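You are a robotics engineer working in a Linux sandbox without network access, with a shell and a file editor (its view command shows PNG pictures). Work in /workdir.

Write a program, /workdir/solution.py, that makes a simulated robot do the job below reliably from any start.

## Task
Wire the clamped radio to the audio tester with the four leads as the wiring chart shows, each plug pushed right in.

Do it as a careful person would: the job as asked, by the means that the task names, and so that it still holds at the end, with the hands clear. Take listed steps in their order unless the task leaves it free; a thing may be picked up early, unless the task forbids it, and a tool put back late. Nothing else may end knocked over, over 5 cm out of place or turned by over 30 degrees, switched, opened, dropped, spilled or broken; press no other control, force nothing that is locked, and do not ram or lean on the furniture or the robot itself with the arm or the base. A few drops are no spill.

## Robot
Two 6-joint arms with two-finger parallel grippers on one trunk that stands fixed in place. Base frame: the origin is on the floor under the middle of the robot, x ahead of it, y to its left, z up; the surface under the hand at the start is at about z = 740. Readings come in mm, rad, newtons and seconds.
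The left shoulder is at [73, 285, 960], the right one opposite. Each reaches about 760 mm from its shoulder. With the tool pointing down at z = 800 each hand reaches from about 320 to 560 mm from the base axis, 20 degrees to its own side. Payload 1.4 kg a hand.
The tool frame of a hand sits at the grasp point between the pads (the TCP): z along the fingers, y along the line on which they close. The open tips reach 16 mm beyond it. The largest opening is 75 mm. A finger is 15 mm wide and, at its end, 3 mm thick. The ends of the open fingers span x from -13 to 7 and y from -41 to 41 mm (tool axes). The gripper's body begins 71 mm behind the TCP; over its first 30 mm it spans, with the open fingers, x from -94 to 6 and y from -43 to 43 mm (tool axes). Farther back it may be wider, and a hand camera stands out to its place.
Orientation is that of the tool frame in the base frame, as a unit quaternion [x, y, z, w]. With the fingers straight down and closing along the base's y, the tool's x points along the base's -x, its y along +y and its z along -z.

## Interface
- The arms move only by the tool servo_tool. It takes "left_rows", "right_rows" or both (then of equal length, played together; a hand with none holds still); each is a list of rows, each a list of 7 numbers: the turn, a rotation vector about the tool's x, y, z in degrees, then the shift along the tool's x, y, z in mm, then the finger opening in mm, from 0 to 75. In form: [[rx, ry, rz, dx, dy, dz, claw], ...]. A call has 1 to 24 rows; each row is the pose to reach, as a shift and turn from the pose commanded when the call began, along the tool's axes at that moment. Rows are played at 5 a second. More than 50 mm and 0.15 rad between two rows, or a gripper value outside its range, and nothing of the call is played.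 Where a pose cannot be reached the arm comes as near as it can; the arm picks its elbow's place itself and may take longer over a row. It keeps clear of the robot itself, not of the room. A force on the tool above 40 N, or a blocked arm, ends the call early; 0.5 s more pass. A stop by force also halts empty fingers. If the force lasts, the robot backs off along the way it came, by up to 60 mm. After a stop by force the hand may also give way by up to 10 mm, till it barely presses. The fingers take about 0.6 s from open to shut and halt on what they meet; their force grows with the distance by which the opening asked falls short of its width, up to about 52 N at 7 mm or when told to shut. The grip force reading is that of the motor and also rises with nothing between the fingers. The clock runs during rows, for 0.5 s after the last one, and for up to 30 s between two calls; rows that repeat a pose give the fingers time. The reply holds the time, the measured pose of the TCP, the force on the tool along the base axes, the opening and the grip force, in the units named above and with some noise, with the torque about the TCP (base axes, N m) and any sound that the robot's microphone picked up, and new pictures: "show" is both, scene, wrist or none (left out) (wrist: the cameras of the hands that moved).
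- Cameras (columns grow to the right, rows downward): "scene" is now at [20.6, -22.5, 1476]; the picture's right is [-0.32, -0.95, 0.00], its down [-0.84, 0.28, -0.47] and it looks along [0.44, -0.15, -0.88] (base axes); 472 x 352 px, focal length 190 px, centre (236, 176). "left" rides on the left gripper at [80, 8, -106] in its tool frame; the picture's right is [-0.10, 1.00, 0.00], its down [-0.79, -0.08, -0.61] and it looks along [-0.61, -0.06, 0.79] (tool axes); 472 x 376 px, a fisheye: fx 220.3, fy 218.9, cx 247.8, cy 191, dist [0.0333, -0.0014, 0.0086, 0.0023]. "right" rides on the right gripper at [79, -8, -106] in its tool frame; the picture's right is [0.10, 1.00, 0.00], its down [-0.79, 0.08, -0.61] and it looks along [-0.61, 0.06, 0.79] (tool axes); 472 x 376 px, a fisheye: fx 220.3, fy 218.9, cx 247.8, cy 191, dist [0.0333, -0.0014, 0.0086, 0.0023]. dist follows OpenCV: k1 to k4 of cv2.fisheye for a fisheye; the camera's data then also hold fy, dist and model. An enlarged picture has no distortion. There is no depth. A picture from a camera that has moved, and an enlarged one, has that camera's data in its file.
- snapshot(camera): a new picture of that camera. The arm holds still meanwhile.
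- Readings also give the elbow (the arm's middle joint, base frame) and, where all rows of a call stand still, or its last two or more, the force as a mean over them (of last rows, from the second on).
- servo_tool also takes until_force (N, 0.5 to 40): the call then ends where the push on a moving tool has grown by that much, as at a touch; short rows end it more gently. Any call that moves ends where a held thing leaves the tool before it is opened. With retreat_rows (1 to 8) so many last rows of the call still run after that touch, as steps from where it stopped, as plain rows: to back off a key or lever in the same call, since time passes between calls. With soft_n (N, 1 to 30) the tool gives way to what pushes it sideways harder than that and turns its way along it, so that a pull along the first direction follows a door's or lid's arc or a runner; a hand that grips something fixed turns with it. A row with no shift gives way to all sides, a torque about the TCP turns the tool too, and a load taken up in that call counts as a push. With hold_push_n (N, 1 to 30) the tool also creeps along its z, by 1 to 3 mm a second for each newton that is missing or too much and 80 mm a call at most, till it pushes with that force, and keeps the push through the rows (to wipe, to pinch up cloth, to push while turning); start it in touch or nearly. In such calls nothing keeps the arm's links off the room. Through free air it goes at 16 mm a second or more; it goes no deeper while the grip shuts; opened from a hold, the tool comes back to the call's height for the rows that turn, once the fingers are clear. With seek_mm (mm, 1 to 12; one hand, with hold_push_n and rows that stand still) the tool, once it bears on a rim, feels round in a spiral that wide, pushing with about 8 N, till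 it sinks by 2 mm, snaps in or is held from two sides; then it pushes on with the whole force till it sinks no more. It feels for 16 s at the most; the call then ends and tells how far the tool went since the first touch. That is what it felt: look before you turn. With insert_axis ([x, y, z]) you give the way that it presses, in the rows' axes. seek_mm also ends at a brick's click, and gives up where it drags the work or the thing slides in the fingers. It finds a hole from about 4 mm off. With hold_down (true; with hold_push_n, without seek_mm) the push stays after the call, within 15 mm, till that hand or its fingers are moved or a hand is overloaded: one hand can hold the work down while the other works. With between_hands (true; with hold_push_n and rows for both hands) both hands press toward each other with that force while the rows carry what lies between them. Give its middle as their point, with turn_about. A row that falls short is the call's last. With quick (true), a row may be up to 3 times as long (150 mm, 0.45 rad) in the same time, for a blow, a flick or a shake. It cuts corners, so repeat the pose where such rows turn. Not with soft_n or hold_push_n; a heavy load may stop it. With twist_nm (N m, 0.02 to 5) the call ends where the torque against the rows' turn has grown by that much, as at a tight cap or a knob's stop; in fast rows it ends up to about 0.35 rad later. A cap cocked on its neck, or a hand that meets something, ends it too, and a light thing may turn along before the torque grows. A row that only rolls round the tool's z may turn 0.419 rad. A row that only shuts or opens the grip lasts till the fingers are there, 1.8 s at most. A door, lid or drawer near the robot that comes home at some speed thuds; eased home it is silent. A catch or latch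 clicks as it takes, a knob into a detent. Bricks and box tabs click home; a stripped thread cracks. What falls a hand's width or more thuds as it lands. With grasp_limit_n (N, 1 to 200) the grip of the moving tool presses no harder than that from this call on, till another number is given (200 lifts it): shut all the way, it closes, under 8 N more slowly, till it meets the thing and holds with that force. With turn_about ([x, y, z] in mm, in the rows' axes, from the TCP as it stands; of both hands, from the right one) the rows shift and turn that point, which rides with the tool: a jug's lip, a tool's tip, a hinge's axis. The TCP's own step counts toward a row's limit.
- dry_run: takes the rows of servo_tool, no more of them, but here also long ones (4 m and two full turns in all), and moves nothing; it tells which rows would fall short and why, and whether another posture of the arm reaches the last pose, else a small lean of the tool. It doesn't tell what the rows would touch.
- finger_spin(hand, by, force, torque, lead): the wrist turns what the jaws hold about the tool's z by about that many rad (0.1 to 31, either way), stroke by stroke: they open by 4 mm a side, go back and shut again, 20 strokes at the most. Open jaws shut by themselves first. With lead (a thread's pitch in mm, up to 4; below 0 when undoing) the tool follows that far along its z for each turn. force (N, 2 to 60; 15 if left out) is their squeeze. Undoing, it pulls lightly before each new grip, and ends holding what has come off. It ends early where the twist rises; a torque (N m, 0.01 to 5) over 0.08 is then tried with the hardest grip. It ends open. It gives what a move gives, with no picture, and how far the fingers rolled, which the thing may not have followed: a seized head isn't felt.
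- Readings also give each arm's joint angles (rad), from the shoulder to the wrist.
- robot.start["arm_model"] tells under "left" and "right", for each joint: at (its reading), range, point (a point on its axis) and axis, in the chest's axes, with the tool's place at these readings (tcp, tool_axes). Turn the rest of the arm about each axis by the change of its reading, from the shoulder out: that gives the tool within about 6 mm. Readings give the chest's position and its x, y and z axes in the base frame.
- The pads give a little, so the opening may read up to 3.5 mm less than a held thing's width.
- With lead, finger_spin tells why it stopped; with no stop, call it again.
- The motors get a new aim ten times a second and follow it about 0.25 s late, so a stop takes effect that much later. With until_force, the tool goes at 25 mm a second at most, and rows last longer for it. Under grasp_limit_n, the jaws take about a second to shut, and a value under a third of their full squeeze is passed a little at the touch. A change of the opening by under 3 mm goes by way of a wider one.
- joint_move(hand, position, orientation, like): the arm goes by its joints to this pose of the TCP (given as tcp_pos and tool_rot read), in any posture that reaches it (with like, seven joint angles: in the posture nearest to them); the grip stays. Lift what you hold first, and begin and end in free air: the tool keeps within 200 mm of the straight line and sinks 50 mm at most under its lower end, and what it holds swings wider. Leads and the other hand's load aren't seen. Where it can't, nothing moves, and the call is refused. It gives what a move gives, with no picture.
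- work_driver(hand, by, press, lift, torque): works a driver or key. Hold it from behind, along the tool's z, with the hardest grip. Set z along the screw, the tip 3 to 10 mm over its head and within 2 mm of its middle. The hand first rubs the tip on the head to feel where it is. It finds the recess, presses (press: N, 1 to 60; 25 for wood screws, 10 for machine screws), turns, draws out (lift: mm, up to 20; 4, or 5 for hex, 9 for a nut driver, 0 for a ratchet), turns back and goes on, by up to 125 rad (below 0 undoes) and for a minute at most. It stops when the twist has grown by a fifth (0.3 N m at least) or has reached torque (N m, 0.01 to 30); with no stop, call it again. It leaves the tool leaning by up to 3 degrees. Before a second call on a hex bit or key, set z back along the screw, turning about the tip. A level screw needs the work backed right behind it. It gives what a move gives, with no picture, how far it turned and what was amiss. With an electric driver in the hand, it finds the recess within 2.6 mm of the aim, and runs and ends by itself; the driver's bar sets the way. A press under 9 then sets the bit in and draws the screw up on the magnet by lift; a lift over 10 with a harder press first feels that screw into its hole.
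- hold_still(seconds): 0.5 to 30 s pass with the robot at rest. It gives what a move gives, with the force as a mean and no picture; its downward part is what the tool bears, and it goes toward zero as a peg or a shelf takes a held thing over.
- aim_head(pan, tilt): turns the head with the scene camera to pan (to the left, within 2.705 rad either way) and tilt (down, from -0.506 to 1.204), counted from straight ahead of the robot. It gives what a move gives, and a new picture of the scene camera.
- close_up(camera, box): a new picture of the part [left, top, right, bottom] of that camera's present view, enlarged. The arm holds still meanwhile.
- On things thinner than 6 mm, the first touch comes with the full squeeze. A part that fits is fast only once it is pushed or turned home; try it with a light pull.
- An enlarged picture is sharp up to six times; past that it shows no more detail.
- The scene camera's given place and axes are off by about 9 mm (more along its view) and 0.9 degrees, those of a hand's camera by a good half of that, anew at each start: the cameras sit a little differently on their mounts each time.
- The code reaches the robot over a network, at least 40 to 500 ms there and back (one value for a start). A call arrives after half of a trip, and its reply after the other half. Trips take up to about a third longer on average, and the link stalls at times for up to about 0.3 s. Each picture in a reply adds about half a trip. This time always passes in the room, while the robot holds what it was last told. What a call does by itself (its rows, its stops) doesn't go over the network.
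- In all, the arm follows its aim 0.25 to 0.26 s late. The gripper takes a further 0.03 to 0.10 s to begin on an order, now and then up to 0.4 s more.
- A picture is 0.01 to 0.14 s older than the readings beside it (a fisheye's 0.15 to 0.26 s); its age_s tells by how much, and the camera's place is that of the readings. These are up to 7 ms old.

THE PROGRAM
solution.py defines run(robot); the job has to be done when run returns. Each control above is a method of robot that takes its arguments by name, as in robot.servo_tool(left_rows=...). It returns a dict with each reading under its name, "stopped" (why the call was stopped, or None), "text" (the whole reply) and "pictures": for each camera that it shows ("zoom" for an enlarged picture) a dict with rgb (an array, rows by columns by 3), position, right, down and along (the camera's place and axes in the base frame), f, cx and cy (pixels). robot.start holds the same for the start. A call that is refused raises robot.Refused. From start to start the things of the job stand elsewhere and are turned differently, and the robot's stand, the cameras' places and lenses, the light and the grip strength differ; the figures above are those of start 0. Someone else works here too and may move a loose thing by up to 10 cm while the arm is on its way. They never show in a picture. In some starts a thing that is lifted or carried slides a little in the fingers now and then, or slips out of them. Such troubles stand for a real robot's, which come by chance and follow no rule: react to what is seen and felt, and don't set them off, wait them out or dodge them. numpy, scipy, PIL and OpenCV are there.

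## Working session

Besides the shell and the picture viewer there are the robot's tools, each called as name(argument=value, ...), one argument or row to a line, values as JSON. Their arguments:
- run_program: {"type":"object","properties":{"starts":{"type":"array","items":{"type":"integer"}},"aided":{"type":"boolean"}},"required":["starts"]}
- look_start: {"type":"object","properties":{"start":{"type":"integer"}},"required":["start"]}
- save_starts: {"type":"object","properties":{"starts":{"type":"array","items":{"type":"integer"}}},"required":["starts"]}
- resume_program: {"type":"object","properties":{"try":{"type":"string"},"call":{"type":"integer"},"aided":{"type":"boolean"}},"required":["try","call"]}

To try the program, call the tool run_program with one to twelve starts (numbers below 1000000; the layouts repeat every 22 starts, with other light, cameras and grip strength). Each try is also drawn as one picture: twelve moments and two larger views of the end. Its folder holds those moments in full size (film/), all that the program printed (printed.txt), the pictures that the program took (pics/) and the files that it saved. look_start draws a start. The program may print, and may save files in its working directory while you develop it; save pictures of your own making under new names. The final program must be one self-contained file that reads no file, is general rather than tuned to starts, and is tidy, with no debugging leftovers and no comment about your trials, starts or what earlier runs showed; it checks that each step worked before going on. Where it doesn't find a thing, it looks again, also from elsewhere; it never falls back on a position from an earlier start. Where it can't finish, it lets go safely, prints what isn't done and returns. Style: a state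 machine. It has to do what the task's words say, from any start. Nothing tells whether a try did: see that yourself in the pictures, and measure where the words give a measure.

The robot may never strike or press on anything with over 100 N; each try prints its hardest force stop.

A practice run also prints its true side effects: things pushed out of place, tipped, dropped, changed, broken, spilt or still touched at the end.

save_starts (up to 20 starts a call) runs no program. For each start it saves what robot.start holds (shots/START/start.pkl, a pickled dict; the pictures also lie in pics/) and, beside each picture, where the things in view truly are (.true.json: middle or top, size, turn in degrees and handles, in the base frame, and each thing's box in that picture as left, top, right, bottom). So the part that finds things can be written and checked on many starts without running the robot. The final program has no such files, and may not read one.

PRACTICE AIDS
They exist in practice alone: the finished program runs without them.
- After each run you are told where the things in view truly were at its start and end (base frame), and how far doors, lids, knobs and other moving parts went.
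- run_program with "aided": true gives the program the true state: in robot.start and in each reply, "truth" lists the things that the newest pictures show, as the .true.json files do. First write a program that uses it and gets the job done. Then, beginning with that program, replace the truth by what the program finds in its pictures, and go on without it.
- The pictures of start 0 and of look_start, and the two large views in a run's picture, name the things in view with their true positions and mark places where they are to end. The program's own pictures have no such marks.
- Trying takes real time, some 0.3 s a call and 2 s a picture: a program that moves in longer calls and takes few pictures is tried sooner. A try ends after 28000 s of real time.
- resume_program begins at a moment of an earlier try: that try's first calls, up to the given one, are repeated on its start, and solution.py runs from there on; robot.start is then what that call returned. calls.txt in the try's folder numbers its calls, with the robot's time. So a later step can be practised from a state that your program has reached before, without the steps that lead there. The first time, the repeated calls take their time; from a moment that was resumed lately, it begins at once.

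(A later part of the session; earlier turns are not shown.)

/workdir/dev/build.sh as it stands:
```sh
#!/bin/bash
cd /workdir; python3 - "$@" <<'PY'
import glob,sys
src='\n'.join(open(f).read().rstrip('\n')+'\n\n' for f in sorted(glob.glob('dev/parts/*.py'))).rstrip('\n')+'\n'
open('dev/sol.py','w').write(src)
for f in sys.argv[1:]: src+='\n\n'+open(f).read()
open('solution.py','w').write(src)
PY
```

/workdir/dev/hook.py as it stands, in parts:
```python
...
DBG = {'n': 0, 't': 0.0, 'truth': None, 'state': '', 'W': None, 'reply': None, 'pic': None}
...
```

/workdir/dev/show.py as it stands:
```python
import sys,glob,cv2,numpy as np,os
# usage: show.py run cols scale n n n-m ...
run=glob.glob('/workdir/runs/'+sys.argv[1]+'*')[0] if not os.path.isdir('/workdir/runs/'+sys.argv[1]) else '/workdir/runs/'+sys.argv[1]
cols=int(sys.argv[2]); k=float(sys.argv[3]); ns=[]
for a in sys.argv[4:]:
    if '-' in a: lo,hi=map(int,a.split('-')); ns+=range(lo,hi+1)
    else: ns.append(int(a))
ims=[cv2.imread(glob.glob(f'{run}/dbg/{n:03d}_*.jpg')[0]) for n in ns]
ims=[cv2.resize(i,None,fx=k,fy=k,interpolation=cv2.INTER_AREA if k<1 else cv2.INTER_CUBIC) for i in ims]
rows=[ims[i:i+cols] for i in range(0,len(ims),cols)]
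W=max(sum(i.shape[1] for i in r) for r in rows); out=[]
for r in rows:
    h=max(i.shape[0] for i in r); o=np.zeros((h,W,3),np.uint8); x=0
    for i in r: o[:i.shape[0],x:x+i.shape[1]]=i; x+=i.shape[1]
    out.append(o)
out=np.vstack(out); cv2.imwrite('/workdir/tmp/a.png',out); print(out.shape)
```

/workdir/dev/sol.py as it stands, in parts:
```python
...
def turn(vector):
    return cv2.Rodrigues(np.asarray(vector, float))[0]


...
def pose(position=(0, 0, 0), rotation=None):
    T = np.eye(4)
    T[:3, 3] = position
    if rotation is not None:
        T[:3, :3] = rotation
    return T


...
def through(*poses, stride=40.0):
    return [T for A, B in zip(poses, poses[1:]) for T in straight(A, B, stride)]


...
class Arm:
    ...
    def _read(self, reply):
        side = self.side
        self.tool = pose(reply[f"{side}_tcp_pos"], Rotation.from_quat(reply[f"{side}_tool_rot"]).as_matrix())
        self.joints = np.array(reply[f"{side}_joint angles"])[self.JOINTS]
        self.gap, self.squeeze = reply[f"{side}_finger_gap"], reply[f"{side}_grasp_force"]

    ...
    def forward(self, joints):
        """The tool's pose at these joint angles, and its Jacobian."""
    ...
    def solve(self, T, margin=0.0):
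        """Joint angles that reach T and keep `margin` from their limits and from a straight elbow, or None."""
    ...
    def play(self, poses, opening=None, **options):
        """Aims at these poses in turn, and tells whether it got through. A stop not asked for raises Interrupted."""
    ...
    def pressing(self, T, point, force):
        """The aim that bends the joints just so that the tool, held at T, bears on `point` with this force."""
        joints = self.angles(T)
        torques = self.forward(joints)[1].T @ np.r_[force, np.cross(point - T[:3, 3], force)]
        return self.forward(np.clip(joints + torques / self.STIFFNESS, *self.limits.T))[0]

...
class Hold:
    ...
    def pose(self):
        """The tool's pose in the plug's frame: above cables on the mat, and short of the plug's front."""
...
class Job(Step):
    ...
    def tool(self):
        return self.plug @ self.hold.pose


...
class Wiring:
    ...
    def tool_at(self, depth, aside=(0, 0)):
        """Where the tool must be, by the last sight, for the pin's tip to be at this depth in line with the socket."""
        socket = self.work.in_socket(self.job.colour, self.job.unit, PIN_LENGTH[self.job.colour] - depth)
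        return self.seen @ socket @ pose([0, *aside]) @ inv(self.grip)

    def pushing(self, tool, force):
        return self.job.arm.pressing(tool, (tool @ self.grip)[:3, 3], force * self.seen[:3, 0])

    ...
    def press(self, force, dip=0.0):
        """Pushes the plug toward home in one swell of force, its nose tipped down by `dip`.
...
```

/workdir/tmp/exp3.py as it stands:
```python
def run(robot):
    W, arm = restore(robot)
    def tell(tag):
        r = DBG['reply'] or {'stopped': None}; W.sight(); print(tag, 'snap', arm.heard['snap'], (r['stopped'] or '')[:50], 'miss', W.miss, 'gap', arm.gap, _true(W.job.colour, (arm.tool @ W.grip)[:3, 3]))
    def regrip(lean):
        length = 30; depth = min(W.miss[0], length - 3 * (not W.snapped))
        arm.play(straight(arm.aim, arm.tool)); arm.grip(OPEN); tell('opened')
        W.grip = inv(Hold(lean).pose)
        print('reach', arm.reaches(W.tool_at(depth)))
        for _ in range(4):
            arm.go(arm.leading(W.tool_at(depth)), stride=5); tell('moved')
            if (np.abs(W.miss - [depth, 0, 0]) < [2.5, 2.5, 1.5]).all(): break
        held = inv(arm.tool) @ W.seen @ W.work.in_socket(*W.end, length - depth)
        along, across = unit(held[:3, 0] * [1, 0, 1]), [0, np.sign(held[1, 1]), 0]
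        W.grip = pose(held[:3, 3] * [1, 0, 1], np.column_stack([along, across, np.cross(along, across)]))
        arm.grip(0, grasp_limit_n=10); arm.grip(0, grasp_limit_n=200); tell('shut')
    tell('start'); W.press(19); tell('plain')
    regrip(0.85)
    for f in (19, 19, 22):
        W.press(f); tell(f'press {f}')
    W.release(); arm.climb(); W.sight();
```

resume_program(
  try="034_start332",
  call=395,
  aided=true,
)

```text
start 332: the program ran to its end; ended at 726 s after 43 calls; force stops 0; side effects: wire black lead b is still touched; picture: runs/040_start332/film.png
truly, at the start (base frame, mm): black lead middle [365.0, 266.0, 737.0]; black plug middle [538.0, 225.0, 747.0], turned -114.0 degrees; black plug middle [514.0, 170.0, 747.0], turned -113.0 degrees; red lead middle [284.0, -184.0, 743.0]; red plug middle [264.0, 69.0, 747.0], turned 4.0 degrees; red plug middle [303.0, -438.0, 747.0], turned -176.0 degrees; yellow lead middle [379.0, -231.0, 743.0]; yellow plug middle [336.0, -18.0, 747.0], turned 11.0 degrees; yellow plug middle [417.0, -444.0, 747.0], turned -176.0 degrees; white lead middle [398.0, -205.0, 744.0]; white plug middle [411.0, -33.0, 747.0], turned 0.0 degrees; white plug middle [361.0, -372.0, 747.0], turned 164.0 degrees
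truly, at the end (base frame, mm): black lead middle [330.0, -156.0, 766.0]; black plug middle [447.0, 11.0, 786.0], turned -90.0 degrees; black plug middle [444.0, -323.0, 787.0], turned -90.0 degrees; red lead middle [328.0, -101.0, 759.0]; red plug middle [437.0, 53.0, 786.0], turned -90.0 degrees; red plug middle [436.0, -239.0, 785.0], turned -90.0 degrees; yellow lead middle [339.0, -168.0, 760.0]; yellow plug middle [439.0, -73.0, 786.0], turned -90.0 degrees; yellow plug middle [439.0, -281.0, 786.0], turned -90.0 degrees; white lead middle [358.0, -125.0, 766.0]; white plug middle [439.0, -31.0, 786.0], turned -89.0 degrees; white plug middle [439.0, -197.0, 786.0], turned -90.0 degrees; wiring chart middle [755.0, -69.0, 913.0], turned -80.0 degrees
start snap 0  miss [13.2  0.4  0. ] gap 14.0 true 423 -323 789 yaw 0 tilt 85
plain snap 0  miss [21.2  0.2 -0.7] gap 14.0 true 431 -323 789 yaw 0 tilt 84
opened snap 0  miss [21.3  0.7 -0.7] gap 27.0 true 430 -323 785 yaw 0 tilt 91
reach True
moved snap 0  miss [25.2  0.2  5.4] gap 27.0 true 430 -323 785 yaw 0 tilt 91
moved snap 0  miss [22.6 -1.4  3.7] gap 27.0 true 430 -323 785 yaw 0 tilt 91
moved snap 0  miss [21.  -0.4  0.6] gap 27.0 true 430 -323 785 yaw 0 tilt 91
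shut snap 0  miss [20.7  0.  -0.9] gap 14.0 true 430 -323 785 yaw 1 tilt 91
F [-8.7, -0.8, 2.3] lag [36.07, 0.12] jlag [0.004, 0.003, -0.032, -0.089, -0.008, 0.001]
hold 4 snap 0  miss [25.1  0.1 -1.2] gap 14.0 true 435 -323 785 yaw 1 tilt 91
F [-10.7, -0.5, 1.1] lag [68.37, 0.22] jlag [0.005, -0.007, -0.051, -0.164, -0.016, 0.003]
hold 8 snap 0  miss [25.6  0.3 -1.3] gap 14.0 true 435 -323 785 yaw 1 tilt 91
F [-11.6, -0.7, -0.9] lag [92.62, 0.31] jlag [0.006, -0.014, -0.068, -0.224, -0.021, 0.003]
hold 11 snap 0  miss [25.8 -0.2 -1.1] gap 14.0 true 436 -323 785 yaw 1 tilt 91
F [2.6, 0.0, -1.1] lag [119.77, 0.41] jlag [0.008, -0.02, -0.074, -0.315, -0.03, -0.001]
hold 14 snap 0 stopped in row 3 (right hand): the arm was blocked miss [26.5  0.  -1.2] gap 14.0 true 437 -323 786 yaw 1 tilt 90
F [3.0, 0.8, -1.5] lag [133.71, 0.46] jlag [0.005, -0.032, -0.078, -0.345, -0.039, -0.001]
hold 16 snap 0 stopped in row 7 (right hand): the arm was blocked miss [29.5  0.2 -1.1] gap 14.0 true 439 -323 786 yaw 0 tilt 90
press 19 snap 0  miss [33.3  0.8  1.4] gap 14.0 true 443 -323 786 yaw 0 tilt 90
press 22 snap 0  miss [34.   0.3  2. ] gap 14.0 true 443 -323 786 yaw 0 tilt 89
press 25 snap 0  miss [34.4  0.5  2.4] gap 14.0 true 444 -323 787 yaw 0 tilt 89
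press 28 snap 0 stopped in row 11 (right hand): the arm was blocke miss [35.4  0.1  2.5] gap 14.0 true 445 -323 787 yaw 0 tilt 88
press 31 snap 0 stopped in row 12 (right hand): the arm was blocke miss [35.5 -0.3  2.2] gap 14.0 true 444 -323 787 yaw 0 tilt 88
home 19 snap 0  miss [35.1  0.   2.6] gap 14.0 true 444 -323 787 yaw 0 tilt 89
home 22 snap 0  miss [35.3  0.3  3. ] gap 14.0 true 444 -323 787 yaw 0 tilt 88
home 25 snap 0  miss [35.4  0.1  3.2] gap 14.0 true 444 -323 787 yaw 0 tilt 88
```

```bash
cd /workdir; python3 - <<'EOF'
s=open('tmp/exp3.py').read()
s=s[:s.index("    for f in (19, 19, 22):")]+'''    home = W.tool_at(26)
    for f in (0, 2, 4, 6, 8, 10, 12, 13, 9, 5, 0):
        T = W.pushing(home, f)
        try: arm.play(through(arm.aim, T, stride=30) + [T, T])
        except Interrupted as e: print(e)
        r = arm.robot.hold_still(seconds=0.6); arm._read(r)
        F, M = np.array(r[arm.side + '_force']), np.array(r[arm.side + '_wrist_torque']) * 1000
        tau = -arm.forward(arm.joints)[1].T @ np.r_[F, M] / 1000
        print(f, 'F', F, 'M', M, 'tau', np.round(tau, 2).tolist(), 'jlag', np.round(arm.solve(T) - arm.joints, 3).tolist(), arm.tool[:3, 3])
    tell('end')
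'''
open('tmp/exp5.py','w').write(s)
EOF
python3 dev/mkexp.py 034_start332 332 106 right tmp/exp5.py; python3 dev/show.py 040_start332 2 1.6 13 17
```

```text
2207172
(755, 1510, 3)
```

resume_program(
  try="034_start332",
  call=395,
  aided=true,
)

```text
start 332: the program ran to its end; ended at 712 s after 40 calls; force stops 0; side effects: wire black lead b is still touched; picture: runs/041_start332/film.png
truly, at the start (base frame, mm): black lead middle [365.0, 266.0, 737.0]; black plug middle [538.0, 225.0, 747.0], turned -114.0 degrees; black plug middle [514.0, 170.0, 747.0], turned -113.0 degrees; red lead middle [284.0, -184.0, 743.0]; red plug middle [264.0, 69.0, 747.0], turned 4.0 degrees; red plug middle [303.0, -438.0, 747.0], turned -176.0 degrees; yellow lead middle [379.0, -231.0, 743.0]; yellow plug middle [336.0, -18.0, 747.0], turned 11.0 degrees; yellow plug middle [417.0, -444.0, 747.0], turned -176.0 degrees; white lead middle [398.0, -205.0, 744.0]; white plug middle [411.0, -33.0, 747.0], turned 0.0 degrees; white plug middle [361.0, -372.0, 747.0], turned 164.0 degrees
truly, at the end (base frame, mm): black lead middle [326.0, -154.0, 765.0]; black plug middle [447.0, 11.0, 786.0], turned -90.0 degrees; black plug middle [436.0, -323.0, 785.0], turned -90.0 degrees; red lead middle [328.0, -101.0, 760.0]; red plug middle [437.0, 53.0, 786.0], turned -90.0 degrees; red plug middle [436.0, -239.0, 785.0], turned -90.0 degrees; yellow lead middle [339.0, -168.0, 760.0]; yellow plug middle [439.0, -73.0, 786.0], turned -90.0 degrees; yellow plug middle [439.0, -281.0, 786.0], turned -90.0 degrees; white lead middle [358.0, -125.0, 766.0]; white plug middle [439.0, -31.0, 786.0], turned -89.0 degrees; white plug middle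 [439.0, -197.0, 786.0], turned -90.0 degrees; wiring chart middle [755.0, -69.0, 913.0], turned -80.0 degrees
89 yaw 0 tilt 84
opened snap 0  miss [21.2  0.8 -0.6] gap 27.0 true 431 -323 785 yaw 0 tilt 91
reach True
moved snap 0  miss [24.7  0.2  4.7] gap 27.0 true 431 -323 785 yaw 0 tilt 91
moved snap 0  miss [23.6 -1.6  4.3] gap 27.0 true 431 -323 785 yaw 0 tilt 91
moved snap 0  miss [22.9 -1.8  2.8] gap 27.0 true 431 -323 785 yaw 0 tilt 91
moved snap 0  miss [20.5  0.5 -1. ] gap 27.0 true 431 -323 785 yaw 0 tilt 91
shut snap 0  miss [21.2  0.2 -0.5] gap 14.0 true 431 -323 785 yaw 0 tilt 91
0 F [-3.6  0.8  3.4] M [-30. -60.   0.] tau [-0.2, 0.62, -0.56, -0.11, 0.08, -0.01] jlag [-0.001, 0.01, -0.011, -0.005, -0.01, 0.003] [ 417.7 -324.2  796.8]
2 F [-4.   0.   1.4] M [ 10.  30. -20.] tau [0.12, -0.2, -1.32, -0.58, -0.05, -0.02] jlag [-0.0, 0.005, -0.017, -0.05, -0.01, 0.003] [ 418.9 -323.7  797.2]
4 F [-4.3 -0.2 -0.2] M [-50.  80. -50.] tau [0.22, -0.84, -1.91, -0.92, -0.15, 0.01] jlag [-0.001, -0.003, -0.025, -0.082, -0.014, 0.001] [ 420.7 -323.4  797.8]
6 F [-4.7  0.3 -1.7] M [-60. 120. -60.] tau [0.06, -1.46, -2.52, -1.27, -0.09, -0.02] jlag [0.002, -0.008, -0.032, -0.128, -0.015, 0.003] [ 421.5 -323.5  798.1]
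8 F [-5.8  0.3 -0.4] M [-20. 210. -20.] tau [0.05, -1.28, -2.72, -1.37, -0.05, -0.02] jlag [0.003, -0.015, -0.042, -0.16, -0.019, 0.003] [ 422.8 -323.1  798.2]
10 F [-6.7 -1.1 -3.3] M [-10. 200. -40.] tau [0.59, -2.4, -3.82, -1.96, -0.3, 0.01] jlag [0.002, -0.019, -0.052, -0.2, -0.022, 0.001] [ 423.3 -323.   798.8]
stopped in row 3 (right hand): the arm was blocked; the commanded pose is now the measured one
12 F [0.  0.5 0. ] M [ 10.  90. -30.] tau [-0.15, -0.1, -0.11, -0.1, 0.06, -0.05] jlag [0.005, -0.024, -0.059, -0.258, -0.026, -0.003] [ 421.5 -323.1  796.8]
stopped in row 6 (right hand): the arm was blocked; the commanded pose is now the measured one
13 F [ 1.8  0.  -1. ] M [  0.  90. -20.] tau [-0.02, -0.14, 0.39, 0.1, -0.0, -0.01] jlag [0.005, -0.026, -0.058, -0.285, -0.028, -0.001] [ 422.5 -323.1  797.2]
9 F [-7.   0.9 -0.8] M [-10. 230. -30.] tau [-0.13, -1.64, -3.36, -1.68, 0.04, -0.07] jlag [0.003, -0.02, -0.04, -0.187, -0.021, 0.004] [ 424.4 -323.2  798.8]
5 F [-1.5  0.8 -0.9] M [ 30. 330. -40.] tau [-0.21, -0.89, -1.22, -0.76, 0.09, -0.09] jlag [0.002, -0.012, -0.024, -0.099, -0.011, 0.004] [ 423.4 -323.8  797.9]
0 F [ 2.9 -0.3 -1.4] M [  0. 160. -40.] tau [0.08, -0.17, 0.68, 0.17, -0.06, -0.01] jlag [0.002, -0.003, 0.0, 0.007, -0.003, 0.003] [ 422.1 -324.1  796.8]
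end snap 0  miss [26.2  0.7 -0.1] gap 14.0 true 436 -323 785 yaw 0 tilt 91
```

View /workdir/tmp/a.png

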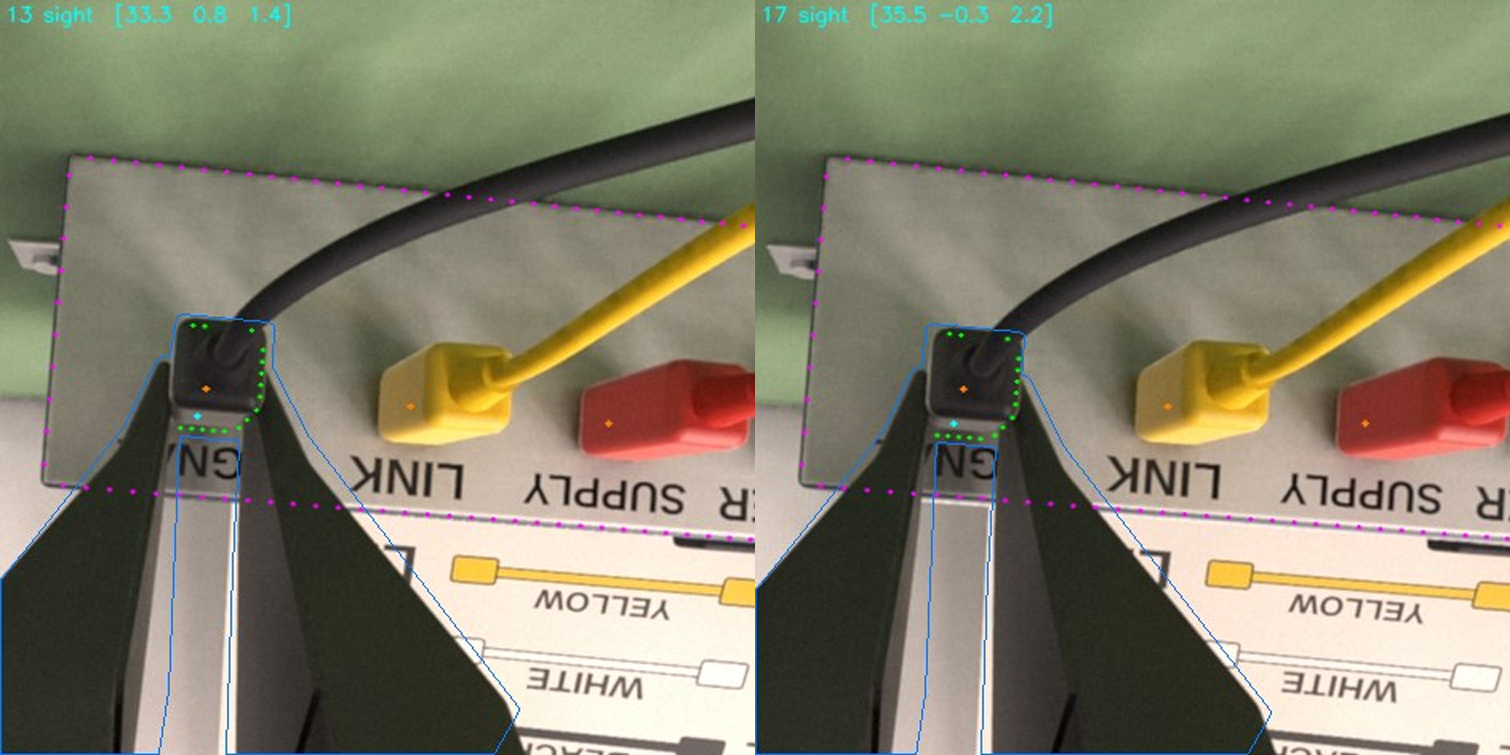

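```bash
cd /workdir; grep miss runs/040_start332/log.txt | cut -c1-120; python3 - <<'EOF'
s=open('tmp/exp3.py').read()
s=s[:s.index("    for f in (19, 19, 22):")]+'''    for f, dip in ((19, -0.04), (19, -0.08), (22, -0.08), (22, -0.12), (25, -0.12), (25, -0.16)):
        W.press(f, dip); tell(f'press {f} {dip}')
        if W.snapped: break
    for f in (19, 22):
        W.press(f, dip); tell(f'home {f}')
'''
open('tmp/exp6.py','w').write(s)
EOF
python3 dev/mkexp.py 034_start332 332 106 right tmp/exp6.py
```

```text
   0.0   [1] miss [13.2  0.4  0. ] tilt [-0.3  0.2 -0.2] true 423 -323 789 yaw 0 tilt 85
 668.8   [2] miss [21.2  0.2 -0.7] tilt [-0.   0.9 -0.3] true 431 -323 789 yaw 0 tilt 84
 671.5   [3] miss [21.3  0.7 -0.7] tilt [ 0.   1.  -0.1] true 430 -323 785 yaw 0 tilt 91
 673.4   [4] miss [25.2  0.2  5.4] tilt [ 0.8 -0.7  1. ] true 430 -323 785 yaw 0 tilt 91
 675.1   [5] miss [22.6 -1.4  3.7] tilt [-0.  -0.7  0.2] true 430 -323 785 yaw 0 tilt 91
 676.5   [6] miss [21.  -0.4  0.6] tilt [ 0.1 -0.2 -0.2] true 430 -323 785 yaw 0 tilt 91
 680.0   [7] miss [20.7  0.  -0.9] tilt [ 0.1  0.3 -0.1] true 430 -323 785 yaw 1 tilt 91
 682.0   [8] miss [25.1  0.1 -1.2] tilt [ 0.   0.6 -0. ] true 435 -323 785 yaw 1 tilt 91
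 684.1   [9] miss [25.6  0.3 -1.3] tilt [-0.   0.5  0. ] true 435 -323 785 yaw 1 tilt 91
 686.0   [10] miss [25.8 -0.2 -1.1] tilt [-0.   0.4 -0.2] true 436 -323 785 yaw 1 tilt 91
 688.3   [11] miss [26.5  0.  -1.2] tilt [0.1 1.1 0. ] true 437 -323 786 yaw 1 tilt 90
 691.5   [12] miss [29.5  0.2 -1.1] tilt [-0.2  0.8 -0.1] true 439 -323 786 yaw 0 tilt 90
 695.5   [13] miss [33.3  0.8  1.4] tilt [-0.2 -0.9  0.1] true 443 -323 786 yaw 0 tilt 90
 700.0   [14] miss [34.   0.3  2. ] tilt [-0.1 -1.3 -0. ] true 443 -323 786 yaw 0 tilt 89
 704.4   [15] miss [34.4  0.5  2.4] tilt [-0.1 -1.3  0.1] true 444 -323 787 yaw 0 tilt 89
 707.7   [16] miss [35.4  0.1  2.5] tilt [ 0.2 -0.5  0. ] true 445 -323 787 yaw 0 tilt 88
 713.0   [17] miss [35.5 -0.3  2.2] tilt [-0.1 -0.7 -0. ] true 444 -323 787 yaw 0 tilt 88
 717.0   [18] miss [35.1  0.   2.6] tilt [-0.2 -1.6 -0. ] true 444 -323 787 yaw 0 tilt 89
 721.5   [19] miss [35.3  0.3  3. ] tilt [-0.2 -1.7  0. ] true 444 -323 787 yaw 0 tilt 88
 725.9   [20] miss [35.4  0.1  3.2] tilt [-0.4 -1.7 -0. ] true 444 -323 787 yaw 0 tilt 88
2207172
```

resume_program(
  try="034_start332",
  call=395,
  aided=true,
)

```text
start 332: the program ran to its end; ended at 717 s after 33 calls; force stops 0; side effects: wire black lead b is still touched; picture: runs/042_start332/film.png
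truly, at the start (base frame, mm): black lead middle [365.0, 266.0, 737.0]; black plug middle [538.0, 225.0, 747.0], turned -114.0 degrees; black plug middle [514.0, 170.0, 747.0], turned -113.0 degrees; red lead middle [284.0, -184.0, 743.0]; red plug middle [264.0, 69.0, 747.0], turned 4.0 degrees; red plug middle [303.0, -438.0, 747.0], turned -176.0 degrees; yellow lead middle [379.0, -231.0, 743.0]; yellow plug middle [336.0, -18.0, 747.0], turned 11.0 degrees; yellow plug middle [417.0, -444.0, 747.0], turned -176.0 degrees; white lead middle [398.0, -205.0, 744.0]; white plug middle [411.0, -33.0, 747.0], turned 0.0 degrees; white plug middle [361.0, -372.0, 747.0], turned 164.0 degrees
truly, at the end (base frame, mm): black lead middle [327.0, -154.0, 766.0]; black plug middle [447.0, 11.0, 786.0], turned -90.0 degrees; black plug middle [436.0, -323.0, 787.0], turned -90.0 degrees; red lead middle [328.0, -101.0, 759.0]; red plug middle [437.0, 53.0, 786.0], turned -90.0 degrees; red plug middle [436.0, -239.0, 785.0], turned -90.0 degrees; yellow lead middle [339.0, -168.0, 760.0]; yellow plug middle [439.0, -73.0, 786.0], turned -90.0 degrees; yellow plug middle [439.0, -281.0, 786.0], turned -90.0 degrees; white lead middle [358.0, -125.0, 766.0]; white plug middle [439.0, -31.0, 786.0], turned -89.0 degrees; white plug middle [439.0, -197.0, 786.0], turned -90.0 degrees; wiring chart middle [755.0, -69.0, 913.0], turned -80.0 degrees
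start snap 0  miss [13.3  0.4  0. ] gap 14.0 true 423 -323 789 yaw 0 tilt 85
plain snap 0  miss [21.6  1.  -0.6] gap 14.0 true 431 -323 789 yaw 0 tilt 84
opened snap 0  miss [21.6  1.1 -0.5] gap 27.0 true 431 -323 785 yaw 0 tilt 91
reach True
moved snap 0  miss [25.3  0.6  3.7] gap 27.0 true 431 -323 785 yaw 0 tilt 91
moved snap 0  miss [22.8 -2.2  2.8] gap 27.0 true 431 -323 785 yaw 0 tilt 91
moved snap 0  miss [23.1  0.1  2.2] gap 27.0 true 431 -323 785 yaw 0 tilt 91
moved snap 0  miss [20.5  0.4  0. ] gap 27.0 true 431 -323 785 yaw 0 tilt 91
shut snap 0  miss [21.2  0.3 -1. ] gap 14.0 true 431 -323 785 yaw 0 tilt 91
press 19 -0.04 snap 0  miss [26.4  0.1 -1.2] gap 14.0 true 436 -323 785 yaw 0 tilt 91
press 19 -0.08 snap 0  miss [26.5  0.2 -0.2] gap 14.0 true 436 -323 786 yaw 0 tilt 90
press 22 -0.08 snap 0  miss [26.7 -0.   0.7] gap 14.0 true 436 -323 786 yaw 0 tilt 90
press 22 -0.12 snap 0  miss [27.5  0.4  2.2] gap 14.0 true 436 -323 787 yaw 0 tilt 88
press 25 -0.12 snap 0  miss [27.4  0.4  1.9] gap 14.0 true 436 -323 787 yaw 0 tilt 88
press 25 -0.16 snap 0  miss [27.7  0.6  2.2] gap 14.0 true 436 -323 787 yaw 0 tilt 88
home 19 snap 0  miss [27.8  0.2  2.5] gap 14.0 true 436 -323 787 yaw 0 tilt 88
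home 22 snap 0  miss [27.5  0.3  2.4] gap 14.0 true 436 -323 787 yaw 0 tilt 88
```

```bash
cd /workdir; python3 - <<'EOF'
s=open('tmp/exp3.py').read()
s=s[:s.index("    tell('start')")]+'''    def work(force, side, dip=0.0):
        home = W.tool_at(30); tipped = home @ W.grip @ pose(rotation=turn([0, dip, 0])) @ inv(W.grip)
        push = lambda f: arm.pressing(tipped, (tipped @ W.grip)[:3, 3], W.seen[:3, :3] @ f)
        up = [push([s * force, 0, 0]) for s in (0.25, 0.5, 0.75, 1)]
        ring = [push([force, r * side * np.sin(a), -r * side * np.cos(a)]) for a, r in zip(np.arange(12) * np.pi / 3, [0.5] * 6 + [1] * 6)]
        rows = through(arm.aim, *up, *ring, up[-1], up[1], home, stride=49)
        try: arm.play(rows)
        except Interrupted as e: pass
        tell(f'work {force} {side} {dip} rows {len(rows)}')
    tell('start'); W.press(19); tell('plain')
    if REGRIP: regrip(0.85)
    for f, side in ((17, 4), (19, 5), (22, 6)):
        work(f, side)
        if W.snapped: break
    work(17, 4)
'''
open('tmp/exp7.py','w').write('REGRIP = True\n'+s); open('tmp/exp8.py','w').write('REGRIP = False\n'+s)
EOF
python3 dev/mkexp.py 034_start332 332 106 right tmp/exp7.py
```

```text
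2207172
```

resume_program(
  try="034_start332",
  call=395,
  aided=true,
)

```text
start 332: the program ran to its end; ended at 703 s after 23 calls; force stops 0; side effects: wire black lead b is still touched; picture: runs/043_start332/film.png
truly, at the start (base frame, mm): black lead middle [365.0, 266.0, 737.0]; black plug middle [538.0, 225.0, 747.0], turned -114.0 degrees; black plug middle [514.0, 170.0, 747.0], turned -113.0 degrees; red lead middle [284.0, -184.0, 743.0]; red plug middle [264.0, 69.0, 747.0], turned 4.0 degrees; red plug middle [303.0, -438.0, 747.0], turned -176.0 degrees; yellow lead middle [379.0, -231.0, 743.0]; yellow plug middle [336.0, -18.0, 747.0], turned 11.0 degrees; yellow plug middle [417.0, -444.0, 747.0], turned -176.0 degrees; white lead middle [398.0, -205.0, 744.0]; white plug middle [411.0, -33.0, 747.0], turned 0.0 degrees; white plug middle [361.0, -372.0, 747.0], turned 164.0 degrees
truly, at the end (base frame, mm): black lead middle [329.0, -156.0, 766.0]; black plug middle [447.0, 11.0, 786.0], turned -90.0 degrees; black plug middle [444.0, -323.0, 786.0], turned -89.0 degrees; red lead middle [328.0, -101.0, 759.0]; red plug middle [437.0, 53.0, 786.0], turned -90.0 degrees; red plug middle [436.0, -239.0, 785.0], turned -90.0 degrees; yellow lead middle [339.0, -168.0, 760.0]; yellow plug middle [439.0, -73.0, 786.0], turned -90.0 degrees; yellow plug middle [439.0, -281.0, 786.0], turned -90.0 degrees; white lead middle [358.0, -126.0, 766.0]; white plug middle [439.0, -31.0, 786.0], turned -89.0 degrees; white plug middle [439.0, -197.0, 786.0], turned -90.0 degrees; wiring chart middle [755.0, -69.0, 913.0], turned -80.0 degrees
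start snap 0  miss [13.8  0.5 -0.2] gap 14.0 true 423 -323 789 yaw 0 tilt 85
plain snap 0  miss [21.1  0.5 -0.7] gap 14.0 true 431 -323 789 yaw 0 tilt 84
opened snap 0  miss [21.1  0.9 -1. ] gap 27.0 true 430 -323 785 yaw 0 tilt 92
reach True
moved snap 0  miss [23.5  0.   3.3] gap 27.0 true 430 -323 785 yaw 0 tilt 92
moved snap 0  miss [23.7 -1.8  4.2] gap 27.0 true 430 -323 785 yaw 0 tilt 92
moved snap 0  miss [22.3 -0.   1.3] gap 27.0 true 430 -323 785 yaw 0 tilt 92
shut snap 0  miss [21.5  0.3 -0.6] gap 14.0 true 430 -323 785 yaw 0 tilt 91
work 17 4 0.0 rows 21 snap 0  miss [27.8  0.1 -0.1] gap 13.7 true 437 -323 786 yaw 0 tilt 91
work 19 5 0.0 rows 21 snap 0  miss [31.8 -0.2 -0.1] gap 13.7 true 441 -323 786 yaw 0 tilt 91
work 22 6 0.0 rows 28 snap 0 stopped in row 24 (right hand): the arm was blocke miss [35.1  0.3  1.6] gap 13.7 true 444 -323 786 yaw 0 tilt 89
work 17 4 0.0 rows 21 snap 0  miss [34.7  0.2  1.9] gap 13.7 true 444 -323 786 yaw 1 tilt 90
```

```bash
cd /workdir; python3 - <<'EOF'
s=open('tmp/exp3.py').read()
s=s[:s.index("    tell('start')")]+'''    def shove(forces, **k):
        home = W.tool_at(33)
        rows = [W.pushing(home, f) for f in forces]
        lag = np.round(arm.solve(W.pushing(home, max(forces))) - arm.joints, 2).tolist()
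        t = DBG['t']
        try: arm.play(through(arm.aim, home) + rows + [home], **k)
        except (Interrupted, arm.robot.Refused) as e: print(str(e)[:70])
        tell(f'shove {forces} lag {lag} dt {DBG["t"] - t:.1f}')
    tell('start'); W.press(19); tell('plain')
    regrip(0.85)
    W.press(19); tell('19')
    shove([12, 24, 24, 24, 24, 24, 24, 12], quick=True)
    shove([14, 28, 28, 14], quick=True)
    shove([14, 28, 28, 28, 28, 28, 28, 14], quick=True)
    shove([16, 32, 32, 16], quick=True)
    shove([16, 32, 32, 32, 32, 32, 16], quick=True)
    shove([17, 35, 35, 35, 17], quick=True)
'''
open('tmp/exp9.py','w').write(s)
EOF
python3 dev/mkexp.py 034_start332 332 106 right tmp/exp9.py
```

```text
2207172
```

resume_program(
  try="034_start332",
  call=395,
  aided=true,
)

```text
start 332: the program ran to its end; ended at 699 s after 31 calls; force stops 0; side effects: wire black lead b is still touched; picture: runs/044_start332/film.png
truly, at the start (base frame, mm): black lead middle [365.0, 266.0, 737.0]; black plug middle [538.0, 225.0, 747.0], turned -114.0 degrees; black plug middle [514.0, 170.0, 747.0], turned -113.0 degrees; red lead middle [284.0, -184.0, 743.0]; red plug middle [264.0, 69.0, 747.0], turned 4.0 degrees; red plug middle [303.0, -438.0, 747.0], turned -176.0 degrees; yellow lead middle [379.0, -231.0, 743.0]; yellow plug middle [336.0, -18.0, 747.0], turned 11.0 degrees; yellow plug middle [417.0, -444.0, 747.0], turned -176.0 degrees; white lead middle [398.0, -205.0, 744.0]; white plug middle [411.0, -33.0, 747.0], turned 0.0 degrees; white plug middle [361.0, -372.0, 747.0], turned 164.0 degrees
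truly, at the end (base frame, mm): black lead middle [331.0, -156.0, 766.0]; black plug middle [447.0, 11.0, 786.0], turned -90.0 degrees; black plug middle [446.0, -323.0, 787.0], turned -90.0 degrees; red lead middle [328.0, -101.0, 760.0]; red plug middle [437.0, 53.0, 786.0], turned -90.0 degrees; red plug middle [436.0, -239.0, 785.0], turned -90.0 degrees; yellow lead middle [339.0, -168.0, 760.0]; yellow plug middle [439.0, -73.0, 786.0], turned -90.0 degrees; yellow plug middle [439.0, -281.0, 786.0], turned -90.0 degrees; white lead middle [358.0, -126.0, 766.0]; white plug middle [439.0, -31.0, 786.0], turned -89.0 degrees; white plug middle [439.0, -197.0, 786.0], turned -90.0 degrees; wiring chart middle [755.0, -69.0, 913.0], turned -80.0 degrees
start snap 0  miss [13.2  0.4  0. ] gap 14.0 true 423 -323 789 yaw 0 tilt 85
plain snap 0  miss [21.2  1.1 -0.8] gap 14.0 true 431 -323 789 yaw 0 tilt 84
opened snap 0  miss [21.2  0.7 -0.6] gap 27.0 true 430 -323 785 yaw 0 tilt 92
reach True
moved snap 0  miss [24.6  1.2  3.6] gap 27.0 true 430 -323 785 yaw 0 tilt 92
moved snap 0  miss [23.4 -1.4  4.1] gap 27.0 true 430 -323 785 yaw 0 tilt 92
moved snap 0  miss [22.2  0.6  1.8] gap 27.0 true 430 -323 785 yaw 0 tilt 92
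moved snap 0  miss [22.1  0.5  1.5] gap 27.0 true 430 -323 785 yaw 0 tilt 92
shut snap 0  miss [22.   0.3 -0. ] gap 13.7 true 430 -323 785 yaw 0 tilt 91
19 snap 0  miss [28.6  0.2 -0.2] gap 13.7 true 437 -323 785 yaw 0 tilt 91
shove [12, 24, 24, 24, 24, 24, 24, 12] lag [0.01, -0.04, -0.14, -0.49, -0.05, -0.0] dt 3.2 snap 0  miss [33.8 -0.   0.8] gap 13.7 true 442 -323 786 yaw 0 tilt 91
shove [14, 28, 28, 14] lag [0.02, -0.07, -0.15, -0.55, -0.05, -0.0] dt 2.5 snap 0  miss [35.5  0.5  2. ] gap 13.7 true 444 -323 787 yaw 1 tilt 89
stopped in row 7 (right hand): the arm was blocked; the commanded pose
shove [14, 28, 28, 28, 28, 28, 28, 14] lag [0.01, -0.06, -0.14, -0.56, -0.05, -0.0] dt 2.5 snap 1 stopped in row 7 (right hand): the arm was blocked miss [38.1 -0.2  1.4] gap 13.7 true 446 -323 787 yaw 0 tilt 88
shove [16, 32, 32, 16] lag [0.01, -0.08, -0.15, -0.67, -0.07, -0.0] dt 2.4 snap 1  miss [39.2 -0.3  3.6] gap 13.7 true 447 -323 786 yaw 0 tilt 89
stopped in row 6 (right hand): the arm was blocked; the commanded pose
shove [16, 32, 32, 32, 32, 32, 16] lag [0.02, -0.09, -0.18, -0.58, -0.06, -0.0] dt 2.4 snap 1 stopped in row 6 (right hand): the arm was blocked miss [38.7  0.3  3.4] gap 13.7 true 446 -323 787 yaw 0 tilt 88
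row 2 steps farther than a row can; nothing moved
shove [17, 35, 35, 35, 17] lag [0.01, -0.09, -0.18, -0.69, -0.07, -0.0] dt 0.0 snap 1  miss [38.4  0.7  3.2] gap 13.7 true 446 -323 787 yaw 0 tilt 88
```

```bash
cd /workdir/dev; sed 's/^for lo,hi in.*/import collections\nfor c in COLOURS: print(c, sorted(collections.Counter(int(np.floor(r[6]*2))\/2 for r in R if r[2]==c).items()))\nsys.exit()\n&/' t_fing.py > /tmp/t_f2.py; cp /tmp/t_f2.py t_f2.py; python3 t_f2.py 030 031 034; rm t_f2.py
```

```text
red [(-1.0, 4), (-0.5, 8), (0.0, 8), (0.5, 15), (1.0, 12), (1.5, 10), (2.0, 7), (2.5, 6), (3.0, 1), (4.0, 1)]
yellow [(-2.5, 1), (-1.5, 1), (-1.0, 10), (-0.5, 12), (0.0, 13), (0.5, 14), (1.0, 10), (1.5, 4), (2.0, 5), (3.0, 1), (3.5, 1)]
white [(-4.5, 1), (-1.5, 2), (-1.0, 8), (-0.5, 11), (0.0, 12), (0.5, 13), (1.0, 9), (1.5, 8), (2.0, 6), (2.5, 1), (3.5, 1)]
black [(-2.0, 1), (-1.5, 2), (-1.0, 1), (-0.5, 5), (0.0, 5), (0.5, 12), (1.0, 15), (1.5, 11), (2.0, 9), (2.5, 3), (3.0, 3), (3.5, 3), (4.0, 1), (4.5, 1)]
```

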